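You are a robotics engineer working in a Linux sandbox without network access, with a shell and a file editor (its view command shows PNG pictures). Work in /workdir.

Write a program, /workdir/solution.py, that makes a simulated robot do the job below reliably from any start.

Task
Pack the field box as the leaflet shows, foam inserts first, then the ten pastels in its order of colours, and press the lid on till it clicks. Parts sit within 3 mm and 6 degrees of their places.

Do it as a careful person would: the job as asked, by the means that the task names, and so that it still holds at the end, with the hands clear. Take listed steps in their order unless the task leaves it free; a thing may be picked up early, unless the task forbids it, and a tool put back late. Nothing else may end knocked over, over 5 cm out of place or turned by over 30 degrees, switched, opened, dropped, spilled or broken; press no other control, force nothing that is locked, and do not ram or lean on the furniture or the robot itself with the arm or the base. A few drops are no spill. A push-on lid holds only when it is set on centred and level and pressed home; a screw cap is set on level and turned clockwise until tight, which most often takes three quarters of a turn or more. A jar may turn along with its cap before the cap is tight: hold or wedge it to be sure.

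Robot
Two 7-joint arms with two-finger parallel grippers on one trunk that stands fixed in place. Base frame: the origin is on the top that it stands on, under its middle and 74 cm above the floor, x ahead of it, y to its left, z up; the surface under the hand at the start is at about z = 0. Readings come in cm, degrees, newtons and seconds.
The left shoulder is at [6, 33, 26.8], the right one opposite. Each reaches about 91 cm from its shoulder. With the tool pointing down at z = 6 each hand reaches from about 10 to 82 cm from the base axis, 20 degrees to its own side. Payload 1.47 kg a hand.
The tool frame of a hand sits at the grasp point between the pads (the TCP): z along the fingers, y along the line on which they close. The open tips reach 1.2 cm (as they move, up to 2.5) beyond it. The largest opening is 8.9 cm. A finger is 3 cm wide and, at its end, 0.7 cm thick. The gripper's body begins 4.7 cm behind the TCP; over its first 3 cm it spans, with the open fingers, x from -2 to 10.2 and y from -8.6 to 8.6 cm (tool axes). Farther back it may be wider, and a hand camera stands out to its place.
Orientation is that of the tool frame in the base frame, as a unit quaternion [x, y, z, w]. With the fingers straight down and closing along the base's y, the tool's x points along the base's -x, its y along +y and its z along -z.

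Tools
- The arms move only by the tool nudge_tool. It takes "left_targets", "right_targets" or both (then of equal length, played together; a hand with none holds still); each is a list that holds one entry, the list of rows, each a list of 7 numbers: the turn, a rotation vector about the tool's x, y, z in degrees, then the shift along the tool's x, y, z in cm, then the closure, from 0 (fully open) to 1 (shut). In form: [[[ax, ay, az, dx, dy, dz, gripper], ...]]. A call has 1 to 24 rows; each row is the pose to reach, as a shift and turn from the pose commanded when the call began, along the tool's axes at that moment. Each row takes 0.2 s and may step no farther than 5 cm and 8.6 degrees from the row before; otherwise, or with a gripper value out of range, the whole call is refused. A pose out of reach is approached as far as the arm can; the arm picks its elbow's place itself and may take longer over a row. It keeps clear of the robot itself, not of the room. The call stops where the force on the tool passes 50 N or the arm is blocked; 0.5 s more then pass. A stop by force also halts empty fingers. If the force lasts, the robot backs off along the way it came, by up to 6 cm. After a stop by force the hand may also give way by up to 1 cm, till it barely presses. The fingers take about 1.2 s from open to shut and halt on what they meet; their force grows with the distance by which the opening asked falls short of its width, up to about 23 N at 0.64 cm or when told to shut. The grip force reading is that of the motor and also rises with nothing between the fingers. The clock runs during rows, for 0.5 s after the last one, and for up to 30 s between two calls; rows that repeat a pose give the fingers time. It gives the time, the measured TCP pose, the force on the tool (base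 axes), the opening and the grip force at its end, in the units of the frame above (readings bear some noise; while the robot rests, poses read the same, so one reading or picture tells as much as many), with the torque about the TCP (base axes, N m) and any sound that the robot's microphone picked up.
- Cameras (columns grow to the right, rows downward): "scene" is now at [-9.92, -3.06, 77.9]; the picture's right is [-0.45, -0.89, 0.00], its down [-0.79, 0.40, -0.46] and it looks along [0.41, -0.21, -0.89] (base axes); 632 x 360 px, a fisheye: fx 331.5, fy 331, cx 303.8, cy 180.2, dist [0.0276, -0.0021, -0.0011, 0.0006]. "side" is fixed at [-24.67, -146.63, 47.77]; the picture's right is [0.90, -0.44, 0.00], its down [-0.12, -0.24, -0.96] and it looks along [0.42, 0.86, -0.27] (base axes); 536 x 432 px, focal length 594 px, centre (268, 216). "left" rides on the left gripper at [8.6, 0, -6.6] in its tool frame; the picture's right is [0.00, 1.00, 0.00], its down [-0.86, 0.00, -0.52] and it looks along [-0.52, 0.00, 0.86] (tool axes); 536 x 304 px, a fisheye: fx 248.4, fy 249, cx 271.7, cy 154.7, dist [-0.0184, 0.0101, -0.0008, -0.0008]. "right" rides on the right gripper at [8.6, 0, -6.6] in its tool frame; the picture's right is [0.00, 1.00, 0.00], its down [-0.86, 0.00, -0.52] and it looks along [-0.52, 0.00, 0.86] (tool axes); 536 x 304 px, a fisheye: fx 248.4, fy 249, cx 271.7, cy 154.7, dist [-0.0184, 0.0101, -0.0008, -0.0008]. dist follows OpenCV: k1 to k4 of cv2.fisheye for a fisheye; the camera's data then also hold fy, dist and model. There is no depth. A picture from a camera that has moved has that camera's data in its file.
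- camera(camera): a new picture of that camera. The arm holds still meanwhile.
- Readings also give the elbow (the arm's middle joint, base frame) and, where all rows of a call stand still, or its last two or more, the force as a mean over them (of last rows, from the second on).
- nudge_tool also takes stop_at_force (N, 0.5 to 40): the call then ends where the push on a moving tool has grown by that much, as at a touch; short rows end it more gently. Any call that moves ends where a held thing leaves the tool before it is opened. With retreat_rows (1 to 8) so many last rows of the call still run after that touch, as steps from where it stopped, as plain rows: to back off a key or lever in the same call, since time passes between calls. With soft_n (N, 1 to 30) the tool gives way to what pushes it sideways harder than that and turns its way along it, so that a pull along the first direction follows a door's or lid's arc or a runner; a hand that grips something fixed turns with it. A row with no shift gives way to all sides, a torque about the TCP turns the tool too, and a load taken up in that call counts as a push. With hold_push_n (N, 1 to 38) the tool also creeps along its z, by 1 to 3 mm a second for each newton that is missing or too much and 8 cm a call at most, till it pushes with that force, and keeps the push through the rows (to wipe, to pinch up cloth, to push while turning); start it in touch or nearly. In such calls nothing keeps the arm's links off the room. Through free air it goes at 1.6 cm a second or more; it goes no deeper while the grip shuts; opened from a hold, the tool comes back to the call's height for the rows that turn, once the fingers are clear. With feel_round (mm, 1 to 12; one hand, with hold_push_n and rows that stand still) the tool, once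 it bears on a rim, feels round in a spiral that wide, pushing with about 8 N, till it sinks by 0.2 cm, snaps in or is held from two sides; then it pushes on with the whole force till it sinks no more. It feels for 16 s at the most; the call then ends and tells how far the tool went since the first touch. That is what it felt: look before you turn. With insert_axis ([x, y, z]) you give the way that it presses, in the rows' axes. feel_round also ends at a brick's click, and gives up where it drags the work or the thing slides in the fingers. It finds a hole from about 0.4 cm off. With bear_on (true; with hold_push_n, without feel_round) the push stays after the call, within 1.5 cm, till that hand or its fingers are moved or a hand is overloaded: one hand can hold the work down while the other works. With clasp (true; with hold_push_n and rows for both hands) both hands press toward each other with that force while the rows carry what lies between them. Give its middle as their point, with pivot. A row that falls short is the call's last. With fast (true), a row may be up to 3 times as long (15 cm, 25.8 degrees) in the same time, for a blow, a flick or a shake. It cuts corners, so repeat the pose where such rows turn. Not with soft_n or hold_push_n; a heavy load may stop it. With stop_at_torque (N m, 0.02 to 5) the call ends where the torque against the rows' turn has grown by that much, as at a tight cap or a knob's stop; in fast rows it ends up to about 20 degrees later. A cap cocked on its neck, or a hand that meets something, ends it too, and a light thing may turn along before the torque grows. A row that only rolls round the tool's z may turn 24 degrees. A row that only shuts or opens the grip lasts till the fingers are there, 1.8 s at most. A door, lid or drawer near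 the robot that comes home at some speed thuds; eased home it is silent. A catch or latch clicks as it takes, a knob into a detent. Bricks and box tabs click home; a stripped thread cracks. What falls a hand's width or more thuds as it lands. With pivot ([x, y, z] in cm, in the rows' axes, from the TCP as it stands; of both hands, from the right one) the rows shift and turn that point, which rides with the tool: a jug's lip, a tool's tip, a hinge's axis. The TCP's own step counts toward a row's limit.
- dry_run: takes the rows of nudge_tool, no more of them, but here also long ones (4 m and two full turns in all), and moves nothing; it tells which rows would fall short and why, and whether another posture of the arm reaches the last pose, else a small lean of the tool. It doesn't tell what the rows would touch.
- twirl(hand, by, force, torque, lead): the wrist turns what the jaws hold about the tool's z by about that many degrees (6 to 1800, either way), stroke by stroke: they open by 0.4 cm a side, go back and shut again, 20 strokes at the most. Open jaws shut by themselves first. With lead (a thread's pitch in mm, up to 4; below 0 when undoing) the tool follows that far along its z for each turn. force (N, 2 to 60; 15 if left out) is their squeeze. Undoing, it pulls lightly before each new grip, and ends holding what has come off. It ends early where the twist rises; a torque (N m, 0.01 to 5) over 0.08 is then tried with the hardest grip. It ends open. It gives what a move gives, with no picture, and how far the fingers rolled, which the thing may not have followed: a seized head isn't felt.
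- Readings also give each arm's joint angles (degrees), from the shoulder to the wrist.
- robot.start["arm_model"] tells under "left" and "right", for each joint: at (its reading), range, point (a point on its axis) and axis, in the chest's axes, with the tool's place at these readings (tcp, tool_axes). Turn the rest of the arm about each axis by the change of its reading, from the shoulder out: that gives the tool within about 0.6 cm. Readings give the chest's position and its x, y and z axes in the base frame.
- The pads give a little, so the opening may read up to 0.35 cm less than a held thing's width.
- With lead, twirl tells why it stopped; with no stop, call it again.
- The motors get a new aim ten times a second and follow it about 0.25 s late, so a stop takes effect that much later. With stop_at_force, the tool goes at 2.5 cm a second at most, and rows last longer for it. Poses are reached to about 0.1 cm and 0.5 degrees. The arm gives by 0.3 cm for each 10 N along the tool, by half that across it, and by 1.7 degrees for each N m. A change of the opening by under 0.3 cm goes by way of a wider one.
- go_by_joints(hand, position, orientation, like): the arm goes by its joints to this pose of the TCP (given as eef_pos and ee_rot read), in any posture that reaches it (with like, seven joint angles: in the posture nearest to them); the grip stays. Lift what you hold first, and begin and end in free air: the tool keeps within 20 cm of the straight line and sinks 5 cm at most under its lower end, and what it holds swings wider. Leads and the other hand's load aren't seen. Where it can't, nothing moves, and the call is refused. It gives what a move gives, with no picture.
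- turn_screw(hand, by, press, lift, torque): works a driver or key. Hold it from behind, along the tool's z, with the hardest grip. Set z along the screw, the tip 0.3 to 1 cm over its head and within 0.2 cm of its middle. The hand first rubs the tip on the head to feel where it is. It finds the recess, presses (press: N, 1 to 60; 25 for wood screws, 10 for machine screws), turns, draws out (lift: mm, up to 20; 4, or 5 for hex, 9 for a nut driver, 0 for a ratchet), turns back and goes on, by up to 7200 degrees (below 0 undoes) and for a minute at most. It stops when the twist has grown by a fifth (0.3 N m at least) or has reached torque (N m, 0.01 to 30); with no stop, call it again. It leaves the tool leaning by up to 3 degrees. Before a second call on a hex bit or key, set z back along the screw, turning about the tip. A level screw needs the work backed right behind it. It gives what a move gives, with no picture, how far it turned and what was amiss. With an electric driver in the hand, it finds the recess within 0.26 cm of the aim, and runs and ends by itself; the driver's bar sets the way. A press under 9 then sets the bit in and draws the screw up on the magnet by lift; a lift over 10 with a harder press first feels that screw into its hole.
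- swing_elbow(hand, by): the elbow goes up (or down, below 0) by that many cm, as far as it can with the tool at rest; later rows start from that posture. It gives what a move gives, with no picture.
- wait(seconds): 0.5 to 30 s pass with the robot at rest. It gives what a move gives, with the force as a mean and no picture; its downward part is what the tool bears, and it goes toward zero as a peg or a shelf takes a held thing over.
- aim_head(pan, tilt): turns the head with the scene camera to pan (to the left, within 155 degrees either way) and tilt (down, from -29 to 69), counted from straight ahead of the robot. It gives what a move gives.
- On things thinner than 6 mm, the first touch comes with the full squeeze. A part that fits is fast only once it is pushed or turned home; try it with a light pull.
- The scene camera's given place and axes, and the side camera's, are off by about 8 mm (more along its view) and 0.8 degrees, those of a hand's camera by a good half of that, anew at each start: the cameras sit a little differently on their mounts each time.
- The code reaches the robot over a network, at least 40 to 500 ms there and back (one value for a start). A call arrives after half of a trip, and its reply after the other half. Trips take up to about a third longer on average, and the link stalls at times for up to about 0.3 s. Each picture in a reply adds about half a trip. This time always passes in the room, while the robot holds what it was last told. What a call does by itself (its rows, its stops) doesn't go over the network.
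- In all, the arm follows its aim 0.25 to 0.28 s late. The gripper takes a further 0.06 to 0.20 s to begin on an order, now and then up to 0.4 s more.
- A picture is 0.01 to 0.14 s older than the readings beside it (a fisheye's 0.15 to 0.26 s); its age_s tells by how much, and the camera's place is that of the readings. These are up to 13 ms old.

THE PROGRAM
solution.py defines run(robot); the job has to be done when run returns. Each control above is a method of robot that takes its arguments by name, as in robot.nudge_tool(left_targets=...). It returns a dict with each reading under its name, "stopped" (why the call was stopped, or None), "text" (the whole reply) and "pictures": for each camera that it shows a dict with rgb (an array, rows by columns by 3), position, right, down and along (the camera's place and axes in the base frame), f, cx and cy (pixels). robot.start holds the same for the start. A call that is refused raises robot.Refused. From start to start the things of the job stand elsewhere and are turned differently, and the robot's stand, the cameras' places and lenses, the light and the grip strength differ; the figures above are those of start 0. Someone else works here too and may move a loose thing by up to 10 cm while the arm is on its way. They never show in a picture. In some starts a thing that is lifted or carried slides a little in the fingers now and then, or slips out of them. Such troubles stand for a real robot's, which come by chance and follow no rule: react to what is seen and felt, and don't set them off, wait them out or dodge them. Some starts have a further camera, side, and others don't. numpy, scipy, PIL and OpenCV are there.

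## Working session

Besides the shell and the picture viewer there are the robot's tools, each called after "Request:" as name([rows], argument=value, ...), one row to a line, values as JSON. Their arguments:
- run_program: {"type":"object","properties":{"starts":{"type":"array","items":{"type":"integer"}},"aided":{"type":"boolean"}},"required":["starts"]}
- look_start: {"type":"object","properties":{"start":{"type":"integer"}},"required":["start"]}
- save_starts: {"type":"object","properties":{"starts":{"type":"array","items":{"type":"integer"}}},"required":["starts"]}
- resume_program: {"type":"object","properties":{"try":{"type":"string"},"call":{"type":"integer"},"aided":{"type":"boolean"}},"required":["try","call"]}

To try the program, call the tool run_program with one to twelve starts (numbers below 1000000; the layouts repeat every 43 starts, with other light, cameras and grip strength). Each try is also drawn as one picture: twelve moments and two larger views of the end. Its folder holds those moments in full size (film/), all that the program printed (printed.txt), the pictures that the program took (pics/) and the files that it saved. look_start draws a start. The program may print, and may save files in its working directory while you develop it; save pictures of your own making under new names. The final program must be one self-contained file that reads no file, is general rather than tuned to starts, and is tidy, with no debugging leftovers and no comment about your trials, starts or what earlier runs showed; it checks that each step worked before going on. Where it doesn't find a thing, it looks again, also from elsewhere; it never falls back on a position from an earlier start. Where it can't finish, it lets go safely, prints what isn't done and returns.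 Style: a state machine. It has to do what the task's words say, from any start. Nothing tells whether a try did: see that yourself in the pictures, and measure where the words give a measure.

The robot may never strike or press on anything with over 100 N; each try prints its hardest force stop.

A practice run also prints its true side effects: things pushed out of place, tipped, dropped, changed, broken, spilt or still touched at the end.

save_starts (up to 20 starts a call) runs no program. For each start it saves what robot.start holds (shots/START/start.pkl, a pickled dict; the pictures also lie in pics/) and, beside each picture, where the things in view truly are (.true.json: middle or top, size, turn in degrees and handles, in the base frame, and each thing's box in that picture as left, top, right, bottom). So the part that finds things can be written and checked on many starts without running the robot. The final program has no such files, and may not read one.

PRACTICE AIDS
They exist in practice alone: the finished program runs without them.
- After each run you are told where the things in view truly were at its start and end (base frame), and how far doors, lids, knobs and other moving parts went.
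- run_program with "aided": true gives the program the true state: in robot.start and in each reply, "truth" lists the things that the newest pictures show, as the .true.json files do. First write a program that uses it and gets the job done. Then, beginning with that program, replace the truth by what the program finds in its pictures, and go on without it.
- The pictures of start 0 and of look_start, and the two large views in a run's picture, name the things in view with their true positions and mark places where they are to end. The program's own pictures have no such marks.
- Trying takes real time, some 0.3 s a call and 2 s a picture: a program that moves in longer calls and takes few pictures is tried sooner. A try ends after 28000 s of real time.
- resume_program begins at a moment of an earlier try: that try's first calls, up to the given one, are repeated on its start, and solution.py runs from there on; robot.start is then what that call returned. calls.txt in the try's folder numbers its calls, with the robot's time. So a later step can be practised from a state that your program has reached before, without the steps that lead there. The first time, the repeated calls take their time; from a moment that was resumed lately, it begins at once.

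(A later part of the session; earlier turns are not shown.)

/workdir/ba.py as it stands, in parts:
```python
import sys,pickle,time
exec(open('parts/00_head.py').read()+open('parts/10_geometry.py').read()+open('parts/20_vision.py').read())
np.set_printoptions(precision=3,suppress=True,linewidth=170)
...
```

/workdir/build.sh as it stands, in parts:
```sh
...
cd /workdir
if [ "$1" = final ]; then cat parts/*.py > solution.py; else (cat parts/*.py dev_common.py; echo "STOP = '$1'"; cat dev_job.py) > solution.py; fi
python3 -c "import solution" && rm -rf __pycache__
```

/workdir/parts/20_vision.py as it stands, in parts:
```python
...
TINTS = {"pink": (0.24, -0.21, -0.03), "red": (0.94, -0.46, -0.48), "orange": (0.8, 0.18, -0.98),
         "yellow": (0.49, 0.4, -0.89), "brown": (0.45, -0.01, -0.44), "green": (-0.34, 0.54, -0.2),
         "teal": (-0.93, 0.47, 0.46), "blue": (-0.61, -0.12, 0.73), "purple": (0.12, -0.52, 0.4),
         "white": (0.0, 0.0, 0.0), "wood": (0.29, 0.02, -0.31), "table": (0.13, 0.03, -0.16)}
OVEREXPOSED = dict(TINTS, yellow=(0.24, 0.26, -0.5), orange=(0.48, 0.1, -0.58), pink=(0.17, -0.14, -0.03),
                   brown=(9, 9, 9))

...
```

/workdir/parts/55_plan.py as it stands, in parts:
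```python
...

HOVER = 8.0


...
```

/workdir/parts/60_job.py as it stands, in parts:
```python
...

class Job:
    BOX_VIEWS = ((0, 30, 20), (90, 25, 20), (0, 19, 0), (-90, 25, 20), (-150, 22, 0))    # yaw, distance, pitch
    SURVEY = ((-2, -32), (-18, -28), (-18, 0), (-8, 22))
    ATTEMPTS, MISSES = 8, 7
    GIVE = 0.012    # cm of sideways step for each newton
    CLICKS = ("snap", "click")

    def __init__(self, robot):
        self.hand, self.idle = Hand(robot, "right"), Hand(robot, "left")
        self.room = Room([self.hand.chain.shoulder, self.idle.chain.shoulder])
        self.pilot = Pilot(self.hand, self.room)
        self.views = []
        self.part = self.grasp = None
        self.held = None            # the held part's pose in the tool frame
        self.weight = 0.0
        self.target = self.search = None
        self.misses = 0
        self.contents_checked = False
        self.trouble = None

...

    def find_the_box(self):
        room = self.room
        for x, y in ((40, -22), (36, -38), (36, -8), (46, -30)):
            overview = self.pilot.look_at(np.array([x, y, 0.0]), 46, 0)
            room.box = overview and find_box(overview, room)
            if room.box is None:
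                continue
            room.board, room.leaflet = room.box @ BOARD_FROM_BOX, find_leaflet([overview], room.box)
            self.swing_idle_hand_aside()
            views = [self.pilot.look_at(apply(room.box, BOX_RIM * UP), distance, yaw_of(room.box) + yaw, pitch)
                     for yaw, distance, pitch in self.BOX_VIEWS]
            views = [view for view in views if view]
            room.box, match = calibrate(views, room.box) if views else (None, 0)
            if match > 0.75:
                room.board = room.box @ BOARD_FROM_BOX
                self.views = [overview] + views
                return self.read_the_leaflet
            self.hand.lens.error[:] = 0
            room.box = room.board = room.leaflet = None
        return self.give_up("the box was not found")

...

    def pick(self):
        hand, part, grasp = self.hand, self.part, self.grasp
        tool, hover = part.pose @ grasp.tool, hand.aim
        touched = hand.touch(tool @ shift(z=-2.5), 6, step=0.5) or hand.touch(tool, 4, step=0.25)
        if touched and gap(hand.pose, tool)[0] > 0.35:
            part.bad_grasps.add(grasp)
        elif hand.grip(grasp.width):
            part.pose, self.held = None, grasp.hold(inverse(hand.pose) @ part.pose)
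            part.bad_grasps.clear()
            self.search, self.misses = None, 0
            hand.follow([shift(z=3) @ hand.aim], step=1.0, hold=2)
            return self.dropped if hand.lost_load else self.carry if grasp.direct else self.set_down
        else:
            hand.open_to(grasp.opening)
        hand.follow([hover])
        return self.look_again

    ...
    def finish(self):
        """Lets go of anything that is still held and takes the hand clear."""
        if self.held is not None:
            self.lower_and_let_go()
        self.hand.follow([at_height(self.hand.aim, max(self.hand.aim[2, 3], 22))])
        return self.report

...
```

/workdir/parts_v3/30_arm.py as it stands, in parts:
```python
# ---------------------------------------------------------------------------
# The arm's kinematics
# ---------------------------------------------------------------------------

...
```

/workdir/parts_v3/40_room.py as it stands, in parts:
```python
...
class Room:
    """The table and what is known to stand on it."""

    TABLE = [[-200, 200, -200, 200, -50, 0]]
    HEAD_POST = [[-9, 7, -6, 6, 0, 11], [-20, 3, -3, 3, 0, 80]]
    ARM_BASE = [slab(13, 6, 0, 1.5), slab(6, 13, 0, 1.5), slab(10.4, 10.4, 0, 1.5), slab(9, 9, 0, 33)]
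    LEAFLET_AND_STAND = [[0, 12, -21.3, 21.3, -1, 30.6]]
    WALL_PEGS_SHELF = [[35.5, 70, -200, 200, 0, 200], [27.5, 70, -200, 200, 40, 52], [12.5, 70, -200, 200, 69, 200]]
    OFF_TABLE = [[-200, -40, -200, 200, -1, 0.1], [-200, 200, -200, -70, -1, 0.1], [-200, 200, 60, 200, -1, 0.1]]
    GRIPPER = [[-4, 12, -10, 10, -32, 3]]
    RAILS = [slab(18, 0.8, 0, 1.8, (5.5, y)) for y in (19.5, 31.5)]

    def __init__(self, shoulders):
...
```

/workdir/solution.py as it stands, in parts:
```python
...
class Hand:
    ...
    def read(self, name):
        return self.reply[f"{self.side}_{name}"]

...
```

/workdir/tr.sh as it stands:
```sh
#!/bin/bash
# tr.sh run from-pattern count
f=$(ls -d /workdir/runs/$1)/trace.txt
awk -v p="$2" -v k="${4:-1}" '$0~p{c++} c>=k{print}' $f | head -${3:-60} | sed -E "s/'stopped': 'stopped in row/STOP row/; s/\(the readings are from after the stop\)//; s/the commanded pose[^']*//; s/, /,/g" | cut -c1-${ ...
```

```bash
cd /workdir; echo "#### 49 white"; W=240 ./tr.sh 017_start49 "===== approach white" 26; echo "#### 47 lid";  W=240 ./tr.sh 017_start47 "===== approach lid" 16 | grep -E "^#|look"; echo "#### 51 white";  W=240 ./tr.sh 017_start51 "===== approach white" 18 | grep -E "^#|look"
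```

```text
#### 49 white
# ===== approach white pastel
351 649.1 nudge  p[21.35,-44.4,10.27] f[0.4,0.3,-0.1] w3.42 m[-0.01,0.01,0.01] 
352 649.1 dry_r  pNone fNone wNone mNone {'every row is in reach': ''}
354 look #48 approach white pastel
# -> pick cpu 4.1 fits [0.87 0.98 0.82 0.98] pose [ 19.49 -39.66   0.88] yaw 111.2 tilt 0.0 grasp w1.8 o3.4 dFalse lean 30 at [-1.26 -0.  ] q [-22.6 -21.3 -26.4 158.5   2.6  68.4  22.3] true [([19.5,-39.7,0.9],-160.0,90)]
# ===== pick white pastel
355 655.0 nudge {'stop_at_force': 6} p[20.5,-41.93,5.45] f[-0.2,0.4,0.2] w3.42 m[0.01,0.01,0.06] 
356 657.6 nudge {'stop_at_force': 4} p[19.98,-41.08,3.72] f[-2.5,1.3,0.6] w3.36 m[0.05,0.06,0.03] {'stopped': "stopped in row 10 (right hand): the force on the tool changed by as much as was asked; the comman
357 658.8 nudge  p[21.3,-44.6,10.26] f[0.8,-0.1,0.0] w3.36 m[0.01,-0.03,-0.01] 
# -> look_again cpu 0.0 fits []
# ===== look_again white pastel
358 662.5 nudge  p[26.0,-39.46,19.34] f[0.4,0.4,0.0] w8.88 m[-0.02,0.0,0.0] 
360 look #49 look_again white pastel
# -> choose_part cpu 1.1 fits [0.28 0.3  0.28 0.3 ]
# ===== choose_part white pastel
# -> approach cpu 0.0 fits []
# ===== approach white pastel
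361 671.4 nudge  p[21.07,-44.73,10.17] f[-0.5,-0.4,0.0] w2.53 m[0.02,0.0,-0.01] 
362 671.4 dry_r  pNone fNone wNone mNone {'every row is in reach': ''}
364 look #50 approach white pastel
# -> pick cpu 3.8 fits [0.63 0.95 0.6  0.95] pose [ 19.5  -39.68   0.88] yaw 111.0 tilt 0.0 grasp w1.8 o2.6 dFalse lean 30 at [-1.26 -0.  ] q [-25.6 -20.8 -24.4 158.6   3.   68.2  21.3] true [([19.5,-39.7,0.9],-160.0,90)]
# ===== pick white pastel
365 677.3 nudge {'stop_at_force': 6} p[20.61,-41.99,5.34] f[0.1,-0.3,0.0] w2.53 m[0.0,0.03,-0.01] 
366 680.3 nudge {'stop_at_force': 4} p[20.13,-40.74,3.16] f[0.6,0.2,0.1] w2.53 m[0.01,-0.03,0.01] 
367 681.8 nudge  p[20.14,-40.76,3.17] f[-0.15,-0.11,0.07] w1.78 m[0.01,0.0,0.01] 
368 683.8 nudge  p[20.14,-40.93,6.17] f[-0.26,0.3,0.0] w1.78 m[-0.02,0.04,0.01] 
#### 47 lid
# ===== approach lid
421 look #54 approach lid
# -> look_again cpu 2.8 fits [0.8 0.8 0.8 0.8] pose [49.71  2.26  1.  ] yaw 88.1 tilt 5.3 grasp w1.4 o4.0 dTrue lean 0 at [-0.  0.] q [  13.2   30.    29.4   93.5  -12.2   64.3 -132.6] true [([50.0,2.2,3.6],178.0,5)]
# ===== look_again lid
425 look #55 look_again lid
# -> choose_part cpu 3.7 fits [0.61 0.45 0.61 0.43]
# ===== choose_part lid
# -> approach cpu 0.0 fits []
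# ===== approach lid
#### 51 white
# ===== approach white pastel
422 look #51 approach white pastel
# -> look_again cpu 1.3 fits [0.83 0.7  0.83 0.7 ] pose [ 34.43 -69.37   0.88] yaw 89.2 tilt 0.0 grasp w1.8 o3.4 dTrue lean 0 at [0. 0.] q [  -2.4   12.4  -50.9  127.4   13.5   45.7 -151.2] true [([34.4,-68.8,0.9],-1.0,0)]
# ===== look_again white pastel
425 look #52 look_again white pastel
# -> choose_part cpu 0.9 fits [0.34 0.27 0.34 0.3 ]
# ===== choose_part white pastel
# -> approach cpu 0.0 fits []
# ===== approach white pastel
429 look #53 approach white pastel
# -> pick cpu 0.9 fits [0.86 0.97 0.86 0.97] pose [ 34.41 -68.77   0.88] yaw 89.4 tilt 0.0 grasp w1.8 o3.4 dTrue lean 0 at [0. 0.] q [  -8.5    9.5  -43.9  129.1    9.2   44.5 -148. ] true [([34.4,-68.8,0.9],-1.0,0)]
# ===== pick white pastel
```

```bash
cd /workdir; python3 - <<'EOF'
import glob, cv2, numpy as np
fs = sorted(glob.glob('/workdir/runs/017_start60/pics/*_right.png'))
a = cv2.imread(fs[1])
b = cv2.imread(sorted(glob.glob('/workdir/shots/17/pics/*_left.png'))[0])
cv2.imwrite('/workdir/v/m.png', cv2.resize(np.vstack([a, b]), None, fx=2.2, fy=2.2, interpolation=cv2.INTER_CUBIC))
EOF
ls v | head -50
```

```text
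a.png
b.png
c.png
m.png
o.png
o5.png
o9.png
plan0.png
plan1.png
plan2.png
```

View /workdir/v/m.png

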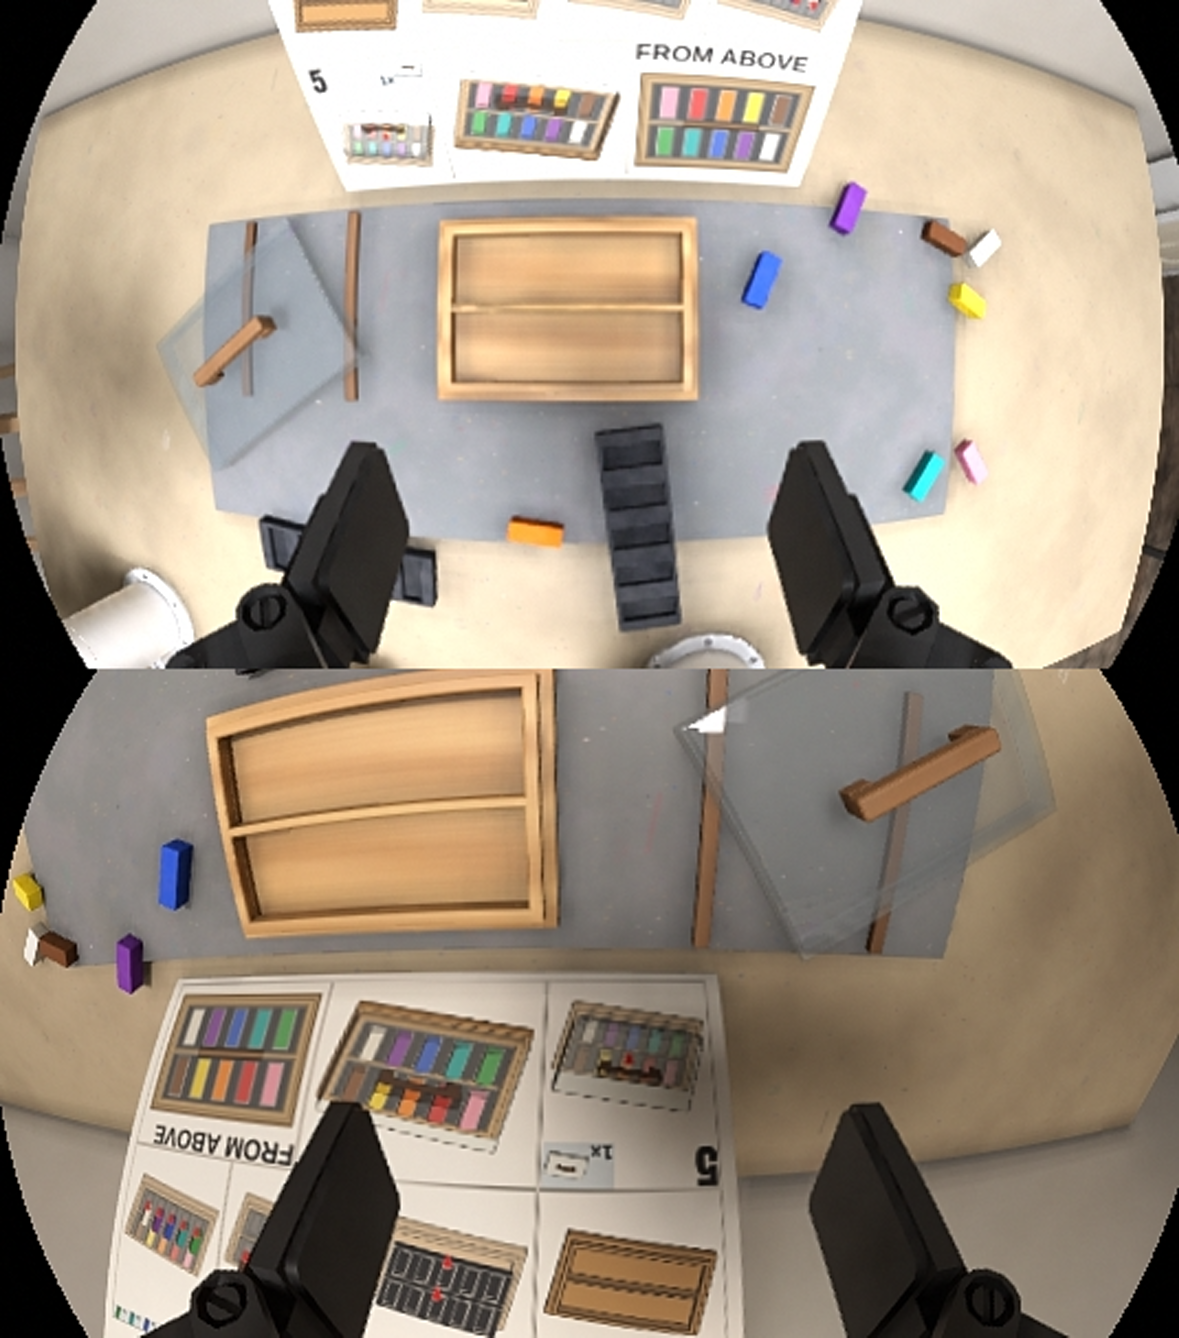

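```bash
cd /workdir; python3 - <<'EOF'
def sub(path, old, new):
    s = open(path).read()
    assert s.count(old) == 1, (path, old, s.count(old))
    open(path, 'w').write(s.replace(old, new))
sub('parts/30_arm.py', "# The arm's kinematics\n", "# The arm: its kinematics and its moves\n")
sub('parts/55_plan.py', "HOVER = 8.0\n", "HOVER = 8.0    # how far back from a grasp the hand looks at the part\n")
sub('parts/60_job.py', '''class Job:
    BOX_VIEWS''', '''class Job:
    """Packs the box part by part. The usual way through the states is

    clear_the_view, find_the_box, read_the_leaflet, survey; then for each part choose_part, approach, pick,
    carry, take_aim, insert, release, check_part; check_contents before the lid and press_lid for it; finish.
    look_again, dropped, set_down and withdraw mend a step that did not work."""

    BOX_VIEWS''')
sub('parts/60_job.py', "    SURVEY = ((-2, -32), (-18, -28), (-18, 0), (-8, 22))\n", "    SURVEY = ((-2, -32), (-18, -28), (-18, 0), (-8, 22))    # points to look at, in the box frame\n")
sub('parts/60_job.py', "    ATTEMPTS, MISSES = 8, 7\n", "    ATTEMPTS, MISSES = 8, 7    # for each part, and for each grasp of it\n")
sub('parts/60_job.py', "        self.held = None            # the held", "        self.held = None    # the held")
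sub('parts/60_job.py', '''    def find_the_box(self):
''', '''    def find_the_box(self):
        """Finds the box in an overview, then measures it, and the camera's error, from several sides."""
''')
sub('parts/60_job.py', '''    def pick(self):
''', '''    def pick(self):
        """Goes down gently, grips and lifts; the opening tells whether the part came along."""
''')
sub('parts/40_room.py', '''    """The table and what is known to stand on it."""
''', '''    """The table and what is known to stand on it.

    Solids are given in the frame of the thing they go with; those of rails, wall and table edge in the board's."""
''')
sub('parts/20_vision.py', '''OVEREXPOSED = dict(TINTS, yellow=(0.24, 0.26, -0.5), orange=(0.48, 0.1, -0.58), pink=(0.17, -0.14, -0.03),
''', '''# In very bright pixels the light colours pale, and none is brown.
OVEREXPOSED = dict(TINTS, yellow=(0.24, 0.26, -0.5), orange=(0.48, 0.1, -0.58), pink=(0.17, -0.14, -0.03),
''')
# uniform spacing between the sections
import glob, re
for p in sorted(glob.glob('parts/*.py')):
    s = open(p).read().strip('\n')
    s = re.sub(r'(-{20,}\n)\n(class |def )', r'\1\n\n\2', s)
    open(p, 'w').write(('' if '00_' in p else '\n\n') + s + '\n')
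EOF
./build.sh final; python3 - <<'EOF'
L = open('/workdir/solution.py').read().split('\n')
for i, l in enumerate(L):
    if len(l) > 120: print('long', i + 1)
    if l != l.rstrip(): print('trailing', i + 1)
    if l.startswith(('def ', 'class ')) and not (L[i-1] == '' and L[i-2] == '' and L[i-3] != ''): print('spacing', i + 1, l)
print(len(L))
EOF
grep -n -i -E "truth|debug|trial|start [0-9]|open\(|pickle|TODO|print\(" solution.py; cp solution.py final_v1.py; md5sum solution.py
```

```text
1646
1638:            print(f"Not done: {self.trouble}. Still to be packed: {left}.")
1640:            print("The box is packed and its lid has clicked home.")
0e728bfa223ef9541361886a564c9c89  solution.py
```

Request:
run_program(starts=[107,108,109,110,114,115,116,117,118,120,121,122])

```text
start 107: the program ran to its end; ended at 736 s after 431 calls; force stops 0; side effects: none; picture: runs/018_start107/film.png
truly, at the start (base frame, cm): foam insert middle [22.1, 9.2, 1.8], turned -146.0 degrees; foam insert middle [19.0, -15.2, 1.4], turned -71.0 degrees; green block pastel middle [23.3, -37.0, 1.9], turned 16.0 degrees; teal block pastel middle [24.6, -31.8, 1.9], turned 108.0 degrees; blue block pastel middle [46.3, -63.0, 0.9], turned -154.0 degrees; purple block pastel middle [48.7, -35.8, 1.9], turned 166.0 degrees; white block pastel middle [42.5, -49.0, 1.9], turned 30.0 degrees; pink block pastel middle [39.4, -58.9, 1.6], turned -7.0 degrees; red block pastel middle [24.1, -47.3, 1.9], turned 71.0 degrees; orange block pastel middle [20.5, -53.4, 0.9], turned -171.0 degrees; yellow block pastel middle [27.1, -17.4, 1.9], turned 176.0 degrees; brown block pastel middle [31.3, -19.7, 1.9], turned -20.0 degrees; acrylic lid middle [43.1, 14.0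, 4.2], turned -85.0 degrees; field box middle [42.8, -20.0, 2.1], turned -90.0 degrees; packing work board middle [37.3, -20.0, 0.9], turned -90.0 degrees; leaflet middle [64.1, -20.6, 13.3], turned -90.0 degrees
truly, at the end (base frame, cm): foam insert middle [39.6, -20.0, 2.4], turned 90.0 degrees; foam insert middle [46.1, -19.9, 2.4], turned 90.0 degrees; green block pastel middle [39.5, -12.8, 3.3], turned 91.0 degrees; teal block pastel middle [39.6, -16.3, 3.3], turned 91.0 degrees; blue block pastel middle [39.7, -19.9, 3.3], turned 90.0 degrees; purple block pastel middle [39.7, -23.6, 3.3], turned -90.0 degrees; white block pastel middle [39.7, -27.2, 3.3], turned -90.0 degrees; pink block pastel middle [46.1, -12.7, 3.3], turned 90.0 degrees; red block pastel middle [46.1, -16.3, 3.3], turned 91.0 degrees; orange block pastel middle [46.2, -19.9, 3.3], turned 179.0 degrees; yellow block pastel middle [46.2, -23.4, 3.3], turned 91.0 degrees; brown block pastel middle [46.2, -27.1, 3.3], turned -90.0 degrees; acrylic lid middle [42.9, -19.9, 4.9], turned 90.0 degrees; field box middle [42.9, -19.9, 2.1], turned -90.0 degrees; packing work board middle [37.3, -20.0, 0.9], turned -90.0 degrees; leaflet middle [64.1, -20.6, 13.3], turned -90.0 degrees
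The box is packed and its lid has clicked home.

start 108: the program ran to its end; ended at 644 s after 409 calls; force stops 0; side effects: none; picture: runs/018_start108/film.png
truly, at the start (base frame, cm): foam insert middle [31.2, 10.2, 1.8], turned -91.0 degrees; foam insert middle [20.9, -16.2, 1.5], turned -93.0 degrees; green block pastel middle [25.1, -58.2, 1.9], turned -159.0 degrees; teal block pastel middle [26.2, -41.5, 1.9], turned -175.0 degrees; blue block pastel middle [32.4, -51.2, 1.9], turned 62.0 degrees; purple block pastel middle [26.0, -66.3, 0.9], turned 22.0 degrees; white block pastel middle [39.4, -66.8, 0.9], turned 34.0 degrees; pink block pastel middle [41.1, -49.5, 1.9], turned -102.0 degrees; red block pastel middle [48.2, -56.5, 1.9], turned 36.0 degrees; orange block pastel middle [28.9, -16.5, 1.9], turned -22.0 degrees; yellow block pastel middle [24.7, -48.5, 1.9], turned 62.0 degrees; brown block pastel middle [34.5, -46.3, 1.9], turned -72.0 degrees; acrylic lid middle [49.6, 7.4, 3.6], turned -165.0 degrees; leaflet middle [64.1, -25.9, 13.3], turned -89.0 degrees; field box middle [42.8, -25.0, 2.1], turned -90.0 degrees; packing work board middle [37.3, -25.0, 0.9], turned -90.0 degrees
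truly, at the end (base frame, cm): foam insert middle [46.0, -24.9, 2.4], turned -90.0 degrees; foam insert middle [39.5, -25.0, 2.4], turned -90.0 degrees; green block pastel middle [39.4, -17.8, 3.3], turned -89.0 degrees; teal block pastel middle [39.4, -21.4, 3.3], turned -90.0 degrees; blue block pastel middle [39.5, -25.0, 3.3], turned 90.0 degrees; purple block pastel middle [39.4, -28.6, 3.3], turned 90.0 degrees; white block pastel middle [39.4, -32.1, 3.3], turned 90.0 degrees; pink block pastel middle [46.0, -17.7, 3.3], turned -90.0 degrees; red block pastel middle [46.0, -21.3, 3.3], turned 90.0 degrees; orange block pastel middle [46.0, -25.0, 3.3], turned -90.0 degrees; yellow block pastel middle [46.0, -28.5, 3.3], turned 90.0 degrees; brown block pastel middle [46.0, -32.2, 3.3], turned -90.0 degrees; acrylic lid middle [42.7, -25.0, 4.9], turned -90.0 degrees; field box middle [42.7, -25.0, 2.1], turned -90.0 degrees; packing work board middle [37.3, -25.0, 0.9], turned -90.0 degrees; leaflet middle [64.1, -25.9, 13.3], turned -89.0 degrees
The box is packed and its lid has clicked home.

start 109: the program ran to its end; ended at 734 s after 427 calls; force stops 0; side effects: none; picture: runs/018_start109/film.png
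truly, at the start (base frame, cm): foam insert middle [23.7, -6.3, 1.8], turned -154.0 degrees; foam insert middle [23.5, -17.2, 1.8], turned 0.0 degrees; green block pastel middle [42.5, -50.5, 1.9], turned 98.0 degrees; teal block pastel middle [39.2, -69.7, 0.9], turned -54.0 degrees; blue block pastel middle [26.5, -65.9, 0.9], turned -158.0 degrees; purple block pastel middle [30.0, -25.1, 1.9], turned 3.0 degrees; white block pastel middle [51.2, -65.4, 0.9], turned 175.0 degrees; pink block pastel middle [19.9, -40.9, 0.9], turned -159.0 degrees; red block pastel middle [27.7, -41.6, 1.9], turned 51.0 degrees; orange block pastel middle [22.5, -27.3, 1.9], turned 135.0 degrees; yellow block pastel middle [20.5, -46.4, 1.5], turned 90.0 degrees; brown block pastel middle [51.3, -53.8, 1.9], turned -110.0 degrees; acrylic lid middle [50.6, 6.8, 3.6], turned 169.0 degrees; field box middle [42.8, -25.0, 2.1], turned -90.0 degrees; packing work board middle [37.3, -25.0, 0.9], turned -90.0 degrees; leaflet middle [64.0, -27.8, 13.3], turned -91.0 degrees
truly, at the end (base frame, cm): foam insert middle [46.1, -25.0, 2.4], turned -90.0 degrees; foam insert middle [39.6, -24.9, 2.4], turned 90.0 degrees; green block pastel middle [39.6, -17.7, 3.3], turned -90.0 degrees; teal block pastel middle [39.6, -21.3, 3.3], turned 90.0 degrees; blue block pastel middle [39.6, -24.9, 3.3], turned -90.0 degrees; purple block pastel middle [39.6, -28.5, 3.3], turned 90.0 degrees; white block pastel middle [39.6, -32.2, 3.3], turned 90.0 degrees; pink block pastel middle [46.2, -17.8, 3.3], turned -178.0 degrees; red block pastel middle [46.1, -21.4, 3.3], turned 90.0 degrees; orange block pastel middle [46.2, -25.0, 3.3], turned 90.0 degrees; yellow block pastel middle [46.1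, -28.6, 3.3], turned -90.0 degrees; brown block pastel middle [46.1, -32.2, 3.3], turned -90.0 degrees; acrylic lid middle [42.9, -25.0, 4.9], turned -90.0 degrees; field box middle [42.9, -25.0, 2.1], turned -90.0 degrees; packing work board middle [37.3, -25.0, 0.9], turned -90.0 degrees; leaflet middle [64.0, -27.8, 13.3], turned -91.0 degrees
The box is packed and its lid has clicked home.

start 110: the program ran to its end; ended at 929 s after 509 calls; force stops 0; side effects: none; picture: runs/018_start110/film.png
truly, at the start (base frame, cm): foam insert middle [25.8, 10.1, 1.8], turned -136.0 degrees; foam insert middle [27.8, -25.0, 1.8], turned -90.0 degrees; green block pastel middle [30.2, -55.6, 1.9], turned 111.0 degrees; teal block pastel middle [51.8, -62.5, 1.9], turned -4.0 degrees; blue block pastel middle [35.5, -49.9, 1.9], turned 89.0 degrees; purple block pastel middle [20.3, -28.5, 0.9], turned -5.0 degrees; white block pastel middle [41.5, -62.8, 1.9], turned 71.0 degrees; pink block pastel middle [50.7, -47.2, 1.9], turned -7.0 degrees; red block pastel middle [30.8, -65.4, 0.9], turned 69.0 degrees; orange block pastel middle [17.9, -36.3, 0.9], turned -53.0 degrees; yellow block pastel middle [37.5, -69.5, 0.9], turned 57.0 degrees; brown block pastel middle [23.0, -43.8, 1.9], turned 162.0 degrees; acrylic lid middle [47.2, 8.5, 3.7], turned 93.0 degrees; field box middle [42.8, -25.0, 2.1], turned -90.0 degrees; packing work board middle [37.3, -25.0, 0.9], turned -90.0 degrees; leaflet middle [63.8, -25.0, 13.3], turned -90.0 degrees
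truly, at the end (base frame, cm): foam insert middle [46.1, -25.2, 2.4], turned -90.0 degrees; foam insert middle [39.8, -25.2, 2.4], turned -90.0 degrees; green block pastel middle [39.8, -17.9, 3.3], turned -90.0 degrees; teal block pastel middle [39.9, -21.6, 3.3], turned 90.0 degrees; blue block pastel middle [39.8, -25.2, 3.3], turned -90.0 degrees; purple block pastel middle [39.9, -28.8, 3.3], turned -90.0 degrees; white block pastel middle [39.8, -32.4, 3.3], turned 90.0 degrees; pink block pastel middle [46.1, -18.0, 3.3], turned -90.0 degrees; red block pastel middle [46.1, -21.6, 3.3], turned -90.0 degrees; orange block pastel middle [46.1, -25.1, 3.3], turned 91.0 degrees; yellow block pastel middle [46.1, -28.8, 3.3], turned 90.0 degrees; brown block pastel middle [46.1, -32.3, 3.3], turned -90.0 degrees; acrylic lid middle [43.0, -25.1, 4.9], turned 90.0 degrees; field box middle [43.0, -25.1, 2.1], turned -90.0 degrees; packing work board middle [37.3, -25.0, 0.9], turned -90.0 degrees; leaflet middle [63.8, -25.0, 13.3], turned -90.0 degrees
The box is packed and its lid has clicked home.

start 114: the program ran to its end; ended at 726 s after 449 calls; force stops 0; side effects: none; picture: runs/018_start114/film.png
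truly, at the start (base frame, cm): foam insert middle [22.4, 5.3, 1.8], turned 116.0 degrees; foam insert middle [22.7, -22.7, 1.8], turned 115.0 degrees; green block pastel middle [42.2, -64.5, 1.5], turned -47.0 degrees; teal block pastel middle [30.8, -52.1, 1.9], turned 4.0 degrees; blue block pastel middle [22.5, -43.0, 1.9], turned -155.0 degrees; purple block pastel middle [38.1, -41.8, 1.9], turned 16.0 degrees; white block pastel middle [23.3, -49.3, 1.9], turned 74.0 degrees; pink block pastel middle [39.6, -55.2, 1.9], turned -59.0 degrees; red block pastel middle [48.3, -41.7, 1.9], turned -132.0 degrees; orange block pastel middle [51.1, -51.1, 1.9], turned -6.0 degrees; yellow block pastel middle [48.3, -66.7, 0.9], turned -108.0 degrees; brown block pastel middle [53.7, -61.5, 1.5], turned 128.0 degrees; acrylic lid middle [43.3, 0.5, 4.5], turned -90.0 degrees; field box middle [42.8, -25.0, 2.1], turned -90.0 degrees; packing work board middle [37.3, -25.0, 0.9], turned -90.0 degrees; leaflet middle [63.8, -25.0, 13.3], turned -90.0 degrees
truly, at the end (base frame, cm): foam insert middle [39.9, -25.0, 2.4], turned -90.0 degrees; foam insert middle [46.4, -24.9, 2.4], turned 90.0 degrees; green block pastel middle [39.9, -17.8, 3.3], turned -91.0 degrees; teal block pastel middle [40.0, -21.4, 3.3], turned -90.0 degrees; blue block pastel middle [39.9, -24.9, 3.3], turned -90.0 degrees; purple block pastel middle [39.8, -28.6, 3.3], turned 90.0 degrees; white block pastel middle [39.9, -32.2, 3.3], turned 89.0 degrees; pink block pastel middle [46.4, -17.7, 3.3], turned 89.0 degrees; red block pastel middle [46.3, -21.3, 3.3], turned 89.0 degrees; orange block pastel middle [46.3, -24.9, 3.3], turned 90.0 degrees; yellow block pastel middle [46.4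, -28.5, 3.3], turned -90.0 degrees; brown block pastel middle [46.4, -32.1, 3.3], turned -90.0 degrees; acrylic lid middle [43.1, -25.0, 4.9], turned 90.0 degrees; field box middle [43.1, -25.0, 2.1], turned -90.0 degrees; packing work board middle [37.3, -25.0, 0.9], turned -90.0 degrees; leaflet middle [63.8, -25.0, 13.3], turned -90.0 degrees
The box is packed and its lid has clicked home.

start 115: the program ran to its end; ended at 933 s after 484 calls; force stops 0; side effects: none; picture: runs/018_start115/film.png
truly, at the start (base frame, cm): foam insert middle [25.8, -0.8, 1.8], turned 76.0 degrees; foam insert middle [18.7, -44.1, 1.4], turned 101.0 degrees; green block pastel middle [24.6, -66.3, 1.9], turned -165.0 degrees; teal block pastel middle [21.1, -56.8, 1.6], turned 105.0 degrees; blue block pastel middle [50.1, -45.9, 1.9], turned -3.0 degrees; purple block pastel middle [49.5, -58.3, 1.9], turned -153.0 degrees; white block pastel middle [29.8, -69.1, 1.6], turned 40.0 degrees; pink block pastel middle [27.7, -60.4, 1.9], turned 132.0 degrees; red block pastel middle [36.6, -54.9, 1.9], turned 103.0 degrees; orange block pastel middle [38.1, -74.7, 0.9], turned 176.0 degrees; yellow block pastel middle [31.3, -41.6, 1.9], turned 94.0 degrees; brown block pastel middle [51.2, -69.1, 1.6], turned -172.0 degrees; acrylic lid middle [48.1, 2.7, 3.7], turned -164.0 degrees; field box middle [42.8, -30.0, 2.1], turned -90.0 degrees; packing work board middle [37.3, -30.0, 0.9], turned -90.0 degrees; leaflet middle [64.7, -31.4, 13.3], turned -89.0 degrees
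truly, at the end (base frame, cm): foam insert middle [46.4, -30.0, 2.4], turned 91.0 degrees; foam insert middle [40.0, -30.2, 2.4], turned 91.0 degrees; green block pastel middle [39.8, -23.0, 3.3], turned -88.0 degrees; teal block pastel middle [39.9, -26.7, 3.3], turned 92.0 degrees; blue block pastel middle [40.0, -30.3, 3.3], turned -89.0 degrees; purple block pastel middle [40.1, -33.8, 3.3], turned 91.0 degrees; white block pastel middle [40.1, -37.5, 3.3], turned 92.0 degrees; pink block pastel middle [46.3, -22.7, 3.3], turned 91.0 degrees; red block pastel middle [46.4, -26.3, 3.3], turned -89.0 degrees; orange block pastel middle [46.5, -30.0, 3.3], turned 91.0 degrees; yellow block pastel middle [46.5, -33.5, 3.3], turned 91.0 degrees; brown block pastel middle [46.4, -37.2, 3.3], turned 91.0 degrees; acrylic lid middle [43.2, -30.1, 4.9], turned -89.0 degrees; field box middle [43.2, -30.1, 2.1], turned -89.0 degrees; packing work board middle [37.3, -30.0, 0.9], turned -90.0 degrees; leaflet middle [64.7, -31.4, 13.3], turned -89.0 degrees
The box is packed and its lid has clicked home.

start 116: the program ran to its end; ended at 693 s after 425 calls; force stops 0; side effects: none; picture: runs/018_start116/film.png
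truly, at the start (base frame, cm): foam insert middle [18.6, 1.3, 1.8], turned -164.0 degrees; foam insert middle [18.3, -14.5, 1.8], turned 175.0 degrees; green block pastel middle [18.0, -50.9, 1.9], turned -9.0 degrees; teal block pastel middle [19.9, -57.3, 0.9], turned 0.0 degrees; blue block pastel middle [39.1, -47.7, 1.9], turned 24.0 degrees; purple block pastel middle [44.9, -40.1, 1.9], turned 109.0 degrees; white block pastel middle [18.9, -33.2, 1.9], turned 132.0 degrees; pink block pastel middle [27.4, -57.9, 0.9], turned 151.0 degrees; red block pastel middle [15.9, -22.4, 1.5], turned 138.0 degrees; orange block pastel middle [34.2, -39.4, 1.9], turned -103.0 degrees; yellow block pastel middle [37.0, -29.6, 1.9], turned -79.0 degrees; brown block pastel middle [32.5, -34.9, 1.9], turned 92.0 degrees; acrylic lid middle [43.6, 17.9, 3.7], turned 178.0 degrees; leaflet middle [58.8, -15.0, 13.3], turned -90.0 degrees; field box middle [37.8, -15.0, 2.1], turned -90.0 degrees; packing work board middle [32.3, -15.0, 0.9], turned -90.0 degrees
truly, at the end (base frame, cm): foam insert middle [41.2, -15.2, 2.4], turned -90.0 degrees; foam insert middle [34.8, -15.0, 2.4], turned 90.0 degrees; green block pastel middle [34.9, -7.7, 3.3], turned 90.0 degrees; teal block pastel middle [34.8, -11.3, 3.3], turned -90.0 degrees; blue block pastel middle [34.9, -15.0, 3.3], turned 90.0 degrees; purple block pastel middle [34.8, -18.7, 3.3], turned -91.0 degrees; white block pastel middle [34.8, -22.2, 3.3], turned 90.0 degrees; pink block pastel middle [41.2, -7.9, 3.3], turned -90.0 degrees; red block pastel middle [41.2, -11.6, 3.3], turned -90.0 degrees; orange block pastel middle [41.1, -15.1, 3.3], turned -90.0 degrees; yellow block pastel middle [41.1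, -18.8, 3.3], turned -90.0 degrees; brown block pastel middle [41.2, -22.4, 3.3], turned 90.0 degrees; acrylic lid middle [38.0, -15.1, 4.9], turned 90.0 degrees; field box middle [38.0, -15.1, 2.1], turned -90.0 degrees; packing work board middle [32.3, -15.0, 0.9], turned -90.0 degrees; leaflet middle [58.8, -15.0, 13.3], turned -90.0 degrees
The box is packed and its lid has clicked home.

start 117: the program ran to its end; ended at 737 s after 448 calls; force stops 0; side effects: none; picture: runs/018_start117/film.png
truly, at the start (base frame, cm): foam insert middle [24.3, 7.6, 1.8], turned -62.0 degrees; foam insert middle [20.6, -20.9, 1.7], turned 148.0 degrees; green block pastel middle [43.4, -29.8, 1.9], turned 105.0 degrees; teal block pastel middle [23.7, -40.3, 1.9], turned -129.0 degrees; blue block pastel middle [30.7, -55.3, 1.4], turned -5.0 degrees; purple block pastel middle [50.9, -50.7, 1.9], turned 81.0 degrees; white block pastel middle [51.6, -45.8, 1.9], turned -136.0 degrees; pink block pastel middle [27.3, -50.1, 1.9], turned -176.0 degrees; red block pastel middle [35.2, -59.6, 0.9], turned 155.0 degrees; orange block pastel middle [50.1, -35.0, 1.9], turned 56.0 degrees; yellow block pastel middle [38.6, -39.5, 1.9], turned -40.0 degrees; brown block pastel middle [46.5, -56.4, 0.9], turned 82.0 degrees; acrylic lid middle [43.3, 10.5, 4.5], turned -90.0 degrees; field box middle [42.8, -15.0, 2.1], turned -90.0 degrees; packing work board middle [37.3, -15.0, 0.9], turned -90.0 degrees; leaflet middle [64.6, -20.7, 13.3], turned -90.0 degrees
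truly, at the end (base frame, cm): foam insert middle [46.0, -14.9, 2.4], turned -89.0 degrees; foam insert middle [39.7, -15.0, 2.4], turned -90.0 degrees; green block pastel middle [39.6, -7.8, 3.3], turned 91.0 degrees; teal block pastel middle [39.7, -11.4, 3.3], turned -90.0 degrees; blue block pastel middle [39.7, -15.0, 3.3], turned 91.0 degrees; purple block pastel middle [39.8, -18.6, 3.3], turned 90.0 degrees; white block pastel middle [39.7, -22.2, 3.3], turned 91.0 degrees; pink block pastel middle [46.0, -7.7, 3.3], turned 91.0 degrees; red block pastel middle [46.0, -11.2, 3.3], turned -89.0 degrees; orange block pastel middle [46.0, -14.8, 3.3], turned 91.0 degrees; yellow block pastel middle [46.1, -18.4, 3.3], turned 91.0 degrees; brown block pastel middle [46.0, -22.1, 3.3], turned 91.0 degrees; acrylic lid middle [42.8, -14.9, 4.9], turned 90.0 degrees; field box middle [42.8, -14.9, 2.1], turned -90.0 degrees; packing work board middle [37.3, -15.0, 0.9], turned -90.0 degrees; leaflet middle [64.6, -20.7, 13.3], turned -90.0 degrees
The box is packed and its lid has clicked home.

start 118: the program ran to its end; ended at 717 s after 436 calls; force stops 0; side effects: none; picture: runs/018_start118/film.png
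truly, at the start (base frame, cm): foam insert middle [21.1, 6.3, 1.7], turned -63.0 degrees; foam insert middle [30.1, -20.5, 1.8], turned -92.0 degrees; green block pastel middle [30.3, -35.6, 1.9], turned -60.0 degrees; teal block pastel middle [21.2, -26.9, 1.6], turned 80.0 degrees; blue block pastel middle [36.9, -44.9, 1.9], turned -108.0 degrees; purple block pastel middle [21.3, -36.2, 1.6], turned 34.0 degrees; white block pastel middle [42.0, -57.9, 0.9], turned 82.0 degrees; pink block pastel middle [37.1, -32.6, 1.9], turned 154.0 degrees; red block pastel middle [51.8, -44.5, 1.9], turned -27.0 degrees; orange block pastel middle [19.1, -13.8, 0.9], turned 43.0 degrees; yellow block pastel middle [49.0, -55.1, 0.9], turned -111.0 degrees; brown block pastel middle [48.7, -31.1, 1.9], turned -48.0 degrees; acrylic lid middle [41.0, 19.2, 4.1], turned -62.0 degrees; leaflet middle [63.8, -15.0, 13.3], turned -90.0 degrees; field box middle [42.8, -15.0, 2.1], turned -90.0 degrees; packing work board middle [37.3, -15.0, 0.9], turned -90.0 degrees
truly, at the end (base frame, cm): foam insert middle [46.2, -14.9, 2.4], turned 90.0 degrees; foam insert middle [39.8, -14.9, 2.4], turned 90.0 degrees; green block pastel middle [39.7, -7.7, 3.3], turned -90.0 degrees; teal block pastel middle [39.9, -11.2, 3.3], turned -90.0 degrees; blue block pastel middle [39.8, -14.8, 3.3], turned -90.0 degrees; purple block pastel middle [39.8, -18.5, 3.3], turned 90.0 degrees; white block pastel middle [39.8, -22.1, 3.3], turned 90.0 degrees; pink block pastel middle [46.2, -7.7, 3.3], turned 90.0 degrees; red block pastel middle [46.2, -11.4, 3.3], turned 90.0 degrees; orange block pastel middle [46.2, -15.0, 3.3], turned -90.0 degrees; yellow block pastel middle [46.3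, -18.6, 3.3], turned -90.0 degrees; brown block pastel middle [46.2, -22.1, 3.3], turned -90.0 degrees; acrylic lid middle [42.9, -15.0, 4.9], turned -90.0 degrees; field box middle [42.9, -15.0, 2.1], turned -90.0 degrees; packing work board middle [37.3, -15.0, 0.9], turned -90.0 degrees; leaflet middle [63.8, -15.0, 13.3], turned -90.0 degrees
The box is packed and its lid has clicked home.

start 120: the program ran to its end; ended at 737 s after 422 calls; force stops 0; side effects: none; picture: runs/018_start120/film.png
truly, at the start (base frame, cm): foam insert middle [23.9, 6.8, 1.8], turned -35.0 degrees; foam insert middle [28.3, -31.2, 1.8], turned -83.0 degrees; green block pastel middle [44.2, -66.3, 0.9], turned -146.0 degrees; teal block pastel middle [38.5, -70.3, 0.9], turned -167.0 degrees; blue block pastel middle [30.8, -46.3, 1.9], turned -123.0 degrees; purple block pastel middle [36.6, -39.9, 1.9], turned 42.0 degrees; white block pastel middle [18.0, -30.5, 0.9], turned -9.0 degrees; pink block pastel middle [28.8, -56.6, 1.9], turned -22.0 degrees; red block pastel middle [21.4, -46.4, 1.6], turned -32.0 degrees; orange block pastel middle [49.2, -54.0, 1.9], turned -175.0 degrees; yellow block pastel middle [19.3, -23.1, 0.9], turned -166.0 degrees; brown block pastel middle [23.2, -57.9, 1.9], turned -107.0 degrees; acrylic lid middle [47.2, 8.0, 3.7], turned 170.0 degrees; field box middle [42.8, -25.0, 2.1], turned -90.0 degrees; leaflet middle [63.8, -25.0, 13.3], turned -90.0 degrees; packing work board middle [37.3, -25.0, 0.9], turned -90.0 degrees
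truly, at the end (base frame, cm): foam insert middle [46.3, -25.0, 2.4], turned -90.0 degrees; foam insert middle [39.8, -25.0, 2.4], turned -90.0 degrees; green block pastel middle [39.9, -17.7, 3.3], turned -90.0 degrees; teal block pastel middle [39.9, -21.3, 3.3], turned 90.0 degrees; blue block pastel middle [39.9, -24.9, 3.3], turned -90.0 degrees; purple block pastel middle [39.8, -28.6, 3.3], turned -91.0 degrees; white block pastel middle [39.8, -32.2, 3.3], turned 90.0 degrees; pink block pastel middle [46.4, -17.7, 3.3], turned -90.0 degrees; red block pastel middle [46.4, -21.3, 3.3], turned -90.0 degrees; orange block pastel middle [46.3, -24.9, 3.3], turned 90.0 degrees; yellow block pastel middle [46.4, -28.5, 3.3], turned -89.0 degrees; brown block pastel middle [46.3, -32.2, 3.3], turned -90.0 degrees; acrylic lid middle [43.0, -25.0, 4.9], turned -90.0 degrees; field box middle [43.0, -25.0, 2.1], turned -90.0 degrees; packing work board middle [37.3, -25.0, 0.9], turned -90.0 degrees; leaflet middle [63.8, -25.0, 13.3], turned -90.0 degrees
The box is packed and its lid has clicked home.

start 121: the program ran to its end; ended at 753 s after 471 calls; force stops 0; side effects: none; picture: runs/018_start121/film.png
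truly, at the start (base frame, cm): foam insert middle [22.1, 2.9, 1.8], turned -48.0 degrees; foam insert middle [27.8, -25.0, 1.8], turned -90.0 degrees; green block pastel middle [52.2, -64.6, 1.4], turned -123.0 degrees; teal block pastel middle [44.3, -50.9, 1.9], turned -69.0 degrees; blue block pastel middle [20.2, -42.6, 1.4], turned -135.0 degrees; purple block pastel middle [51.0, -57.2, 1.9], turned 122.0 degrees; white block pastel middle [26.3, -62.9, 1.9], turned 101.0 degrees; pink block pastel middle [19.8, -32.3, 0.9], turned 116.0 degrees; red block pastel middle [41.1, -40.7, 1.9], turned -178.0 degrees; orange block pastel middle [47.8, -43.9, 1.9], turned -13.0 degrees; yellow block pastel middle [24.4, -53.1, 1.9], turned 154.0 degrees; brown block pastel middle [35.8, -51.4, 1.9], turned -109.0 degrees; acrylic lid middle [44.2, -1.4, 4.5], turned -91.0 degrees; field box middle [42.8, -25.0, 2.1], turned -90.0 degrees; leaflet middle [63.8, -24.9, 13.3], turned -90.0 degrees; packing work board middle [37.3, -25.0, 0.9], turned -90.0 degrees
truly, at the end (base frame, cm): foam insert middle [39.6, -24.9, 2.4], turned -90.0 degrees; foam insert middle [46.1, -25.0, 2.4], turned -90.0 degrees; green block pastel middle [39.7, -17.8, 3.3], turned -90.0 degrees; teal block pastel middle [39.6, -21.3, 3.3], turned 90.0 degrees; blue block pastel middle [39.7, -24.9, 3.3], turned -90.0 degrees; purple block pastel middle [39.7, -28.5, 3.3], turned 90.0 degrees; white block pastel middle [39.6, -32.1, 3.3], turned 90.0 degrees; pink block pastel middle [46.1, -17.8, 3.3], turned -90.0 degrees; red block pastel middle [46.1, -21.4, 3.3], turned 91.0 degrees; orange block pastel middle [46.1, -25.0, 3.3], turned -90.0 degrees; yellow block pastel middle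 [46.2, -28.6, 3.3], turned -89.0 degrees; brown block pastel middle [46.2, -32.2, 3.3], turned -90.0 degrees; acrylic lid middle [42.9, -25.0, 4.9], turned 90.0 degrees; field box middle [42.9, -25.0, 2.1], turned -90.0 degrees; packing work board middle [37.3, -25.0, 0.9], turned -90.0 degrees; leaflet middle [63.8, -24.9, 13.3], turned -90.0 degrees
The box is packed and its lid has clicked home.

start 122: the program ran to its end; ended at 888 s after 418 calls; force stops 0; side effects: none; picture: runs/018_start122/film.png
truly, at the start (base frame, cm): foam insert middle [25.2, 2.1, 1.8], turned 101.0 degrees; foam insert middle [29.1, -22.2, 1.8], turned 93.0 degrees; green block pastel middle [53.1, -60.7, 1.7], turned 55.0 degrees; teal block pastel middle [17.8, -30.3, 0.9], turned 3.0 degrees; blue block pastel middle [24.9, -67.2, 0.9], turned 159.0 degrees; purple block pastel middle [50.3, -52.8, 1.9], turned -121.0 degrees; white block pastel middle [34.1, -68.3, 0.9], turned 76.0 degrees; pink block pastel middle [28.4, -52.8, 1.9], turned 21.0 degrees; red block pastel middle [32.1, -59.3, 1.9], turned 74.0 degrees; orange block pastel middle [46.2, -60.2, 1.9], turned 33.0 degrees; yellow block pastel middle [23.4, -36.7, 1.9], turned -35.0 degrees; brown block pastel middle [32.0, -38.7, 1.9], turned 16.0 degrees; acrylic lid middle [45.6, 9.0, 3.4], turned -24.0 degrees; field box middle [42.8, -25.0, 2.1], turned -90.0 degrees; packing work board middle [37.3, -25.0, 0.9], turned -90.0 degrees; leaflet middle [63.8, -25.0, 13.3], turned -90.0 degrees
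truly, at the end (base frame, cm): foam insert middle [46.1, -24.9, 2.4], turned -90.0 degrees; foam insert middle [39.7, -24.9, 2.4], turned 90.0 degrees; green block pastel middle [39.6, -17.7, 3.3], turned 91.0 degrees; teal block pastel middle [39.6, -21.3, 3.3], turned 91.0 degrees; blue block pastel middle [39.7, -24.9, 3.3], turned 91.0 degrees; purple block pastel middle [39.6, -28.4, 3.3], turned -90.0 degrees; white block pastel middle [39.7, -32.1, 3.3], turned -89.0 degrees; pink block pastel middle [46.2, -17.7, 3.3], turned -90.0 degrees; red block pastel middle [46.2, -21.3, 3.3], turned 90.0 degrees; orange block pastel middle [46.2, -24.9, 3.3], turned 91.0 degrees; yellow block pastel middle [46.2, -28.5, 3.3], turned 90.0 degrees; brown block pastel middle [46.2, -32.1, 3.3], turned -89.0 degrees; acrylic lid middle [42.9, -25.0, 4.9], turned 90.0 degrees; field box middle [42.9, -25.0, 2.1], turned -90.0 degrees; packing work board middle [37.3, -25.0, 0.9], turned -90.0 degrees; leaflet middle [63.8, -25.0, 13.3], turned -90.0 degrees
The box is packed and its lid has clicked home.
```

```bash
cd /workdir; ls runs/018_start110 runs/018_start110/film; cat runs/018_start110/printed.txt | cut -c1-300; head -30 runs/018_start110/calls.txt | cut -c1-220; grep -i -h -o -E "thud|snap|click|crack|stopped[^;]{0,60}" runs/018_*/calls.txt | sort | uniq -c
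```

```text
runs/018_start110:
calls.txt
film
film.png
pics
printed.txt
solution.py

runs/018_start110/film:
00_0s.png
01_33s.png
02_75s.png
03_134s.png
04_171s.png
05_239s.png
06_297s.png
07_409s.png
08_507s.png
09_628s.png
10_866s.png
11_929s.png
The box is packed and its lid has clicked home.
1 2.1 s nudge_tool
2 3.1 s nudge_tool
3 8.8 s nudge_tool
4 11.2 s nudge_tool
5 12.4 s wait
6 12.7 s camera
7 18.0 s nudge_tool
8 20.2 s nudge_tool
9 21.4 s wait
10 21.6 s camera
11 26.6 s nudge_tool
12 27.9 s wait
13 28.1 s camera
14 33.2 s nudge_tool
15 34.4 s wait
16 34.6 s camera
17 40.0 s nudge_tool
18 41.2 s wait
19 41.4 s camera
20 44.9 s nudge_tool
21 46.2 s wait
22 46.4 s camera
23 49.2 s nudge_tool
24 55.0 s nudge_tool
25 58.6 s nudge_tool
26 59.8 s wait
27 60.0 s camera
28 63.9 s nudge_tool
29 65.1 s wait
30 65.4 s camera
```

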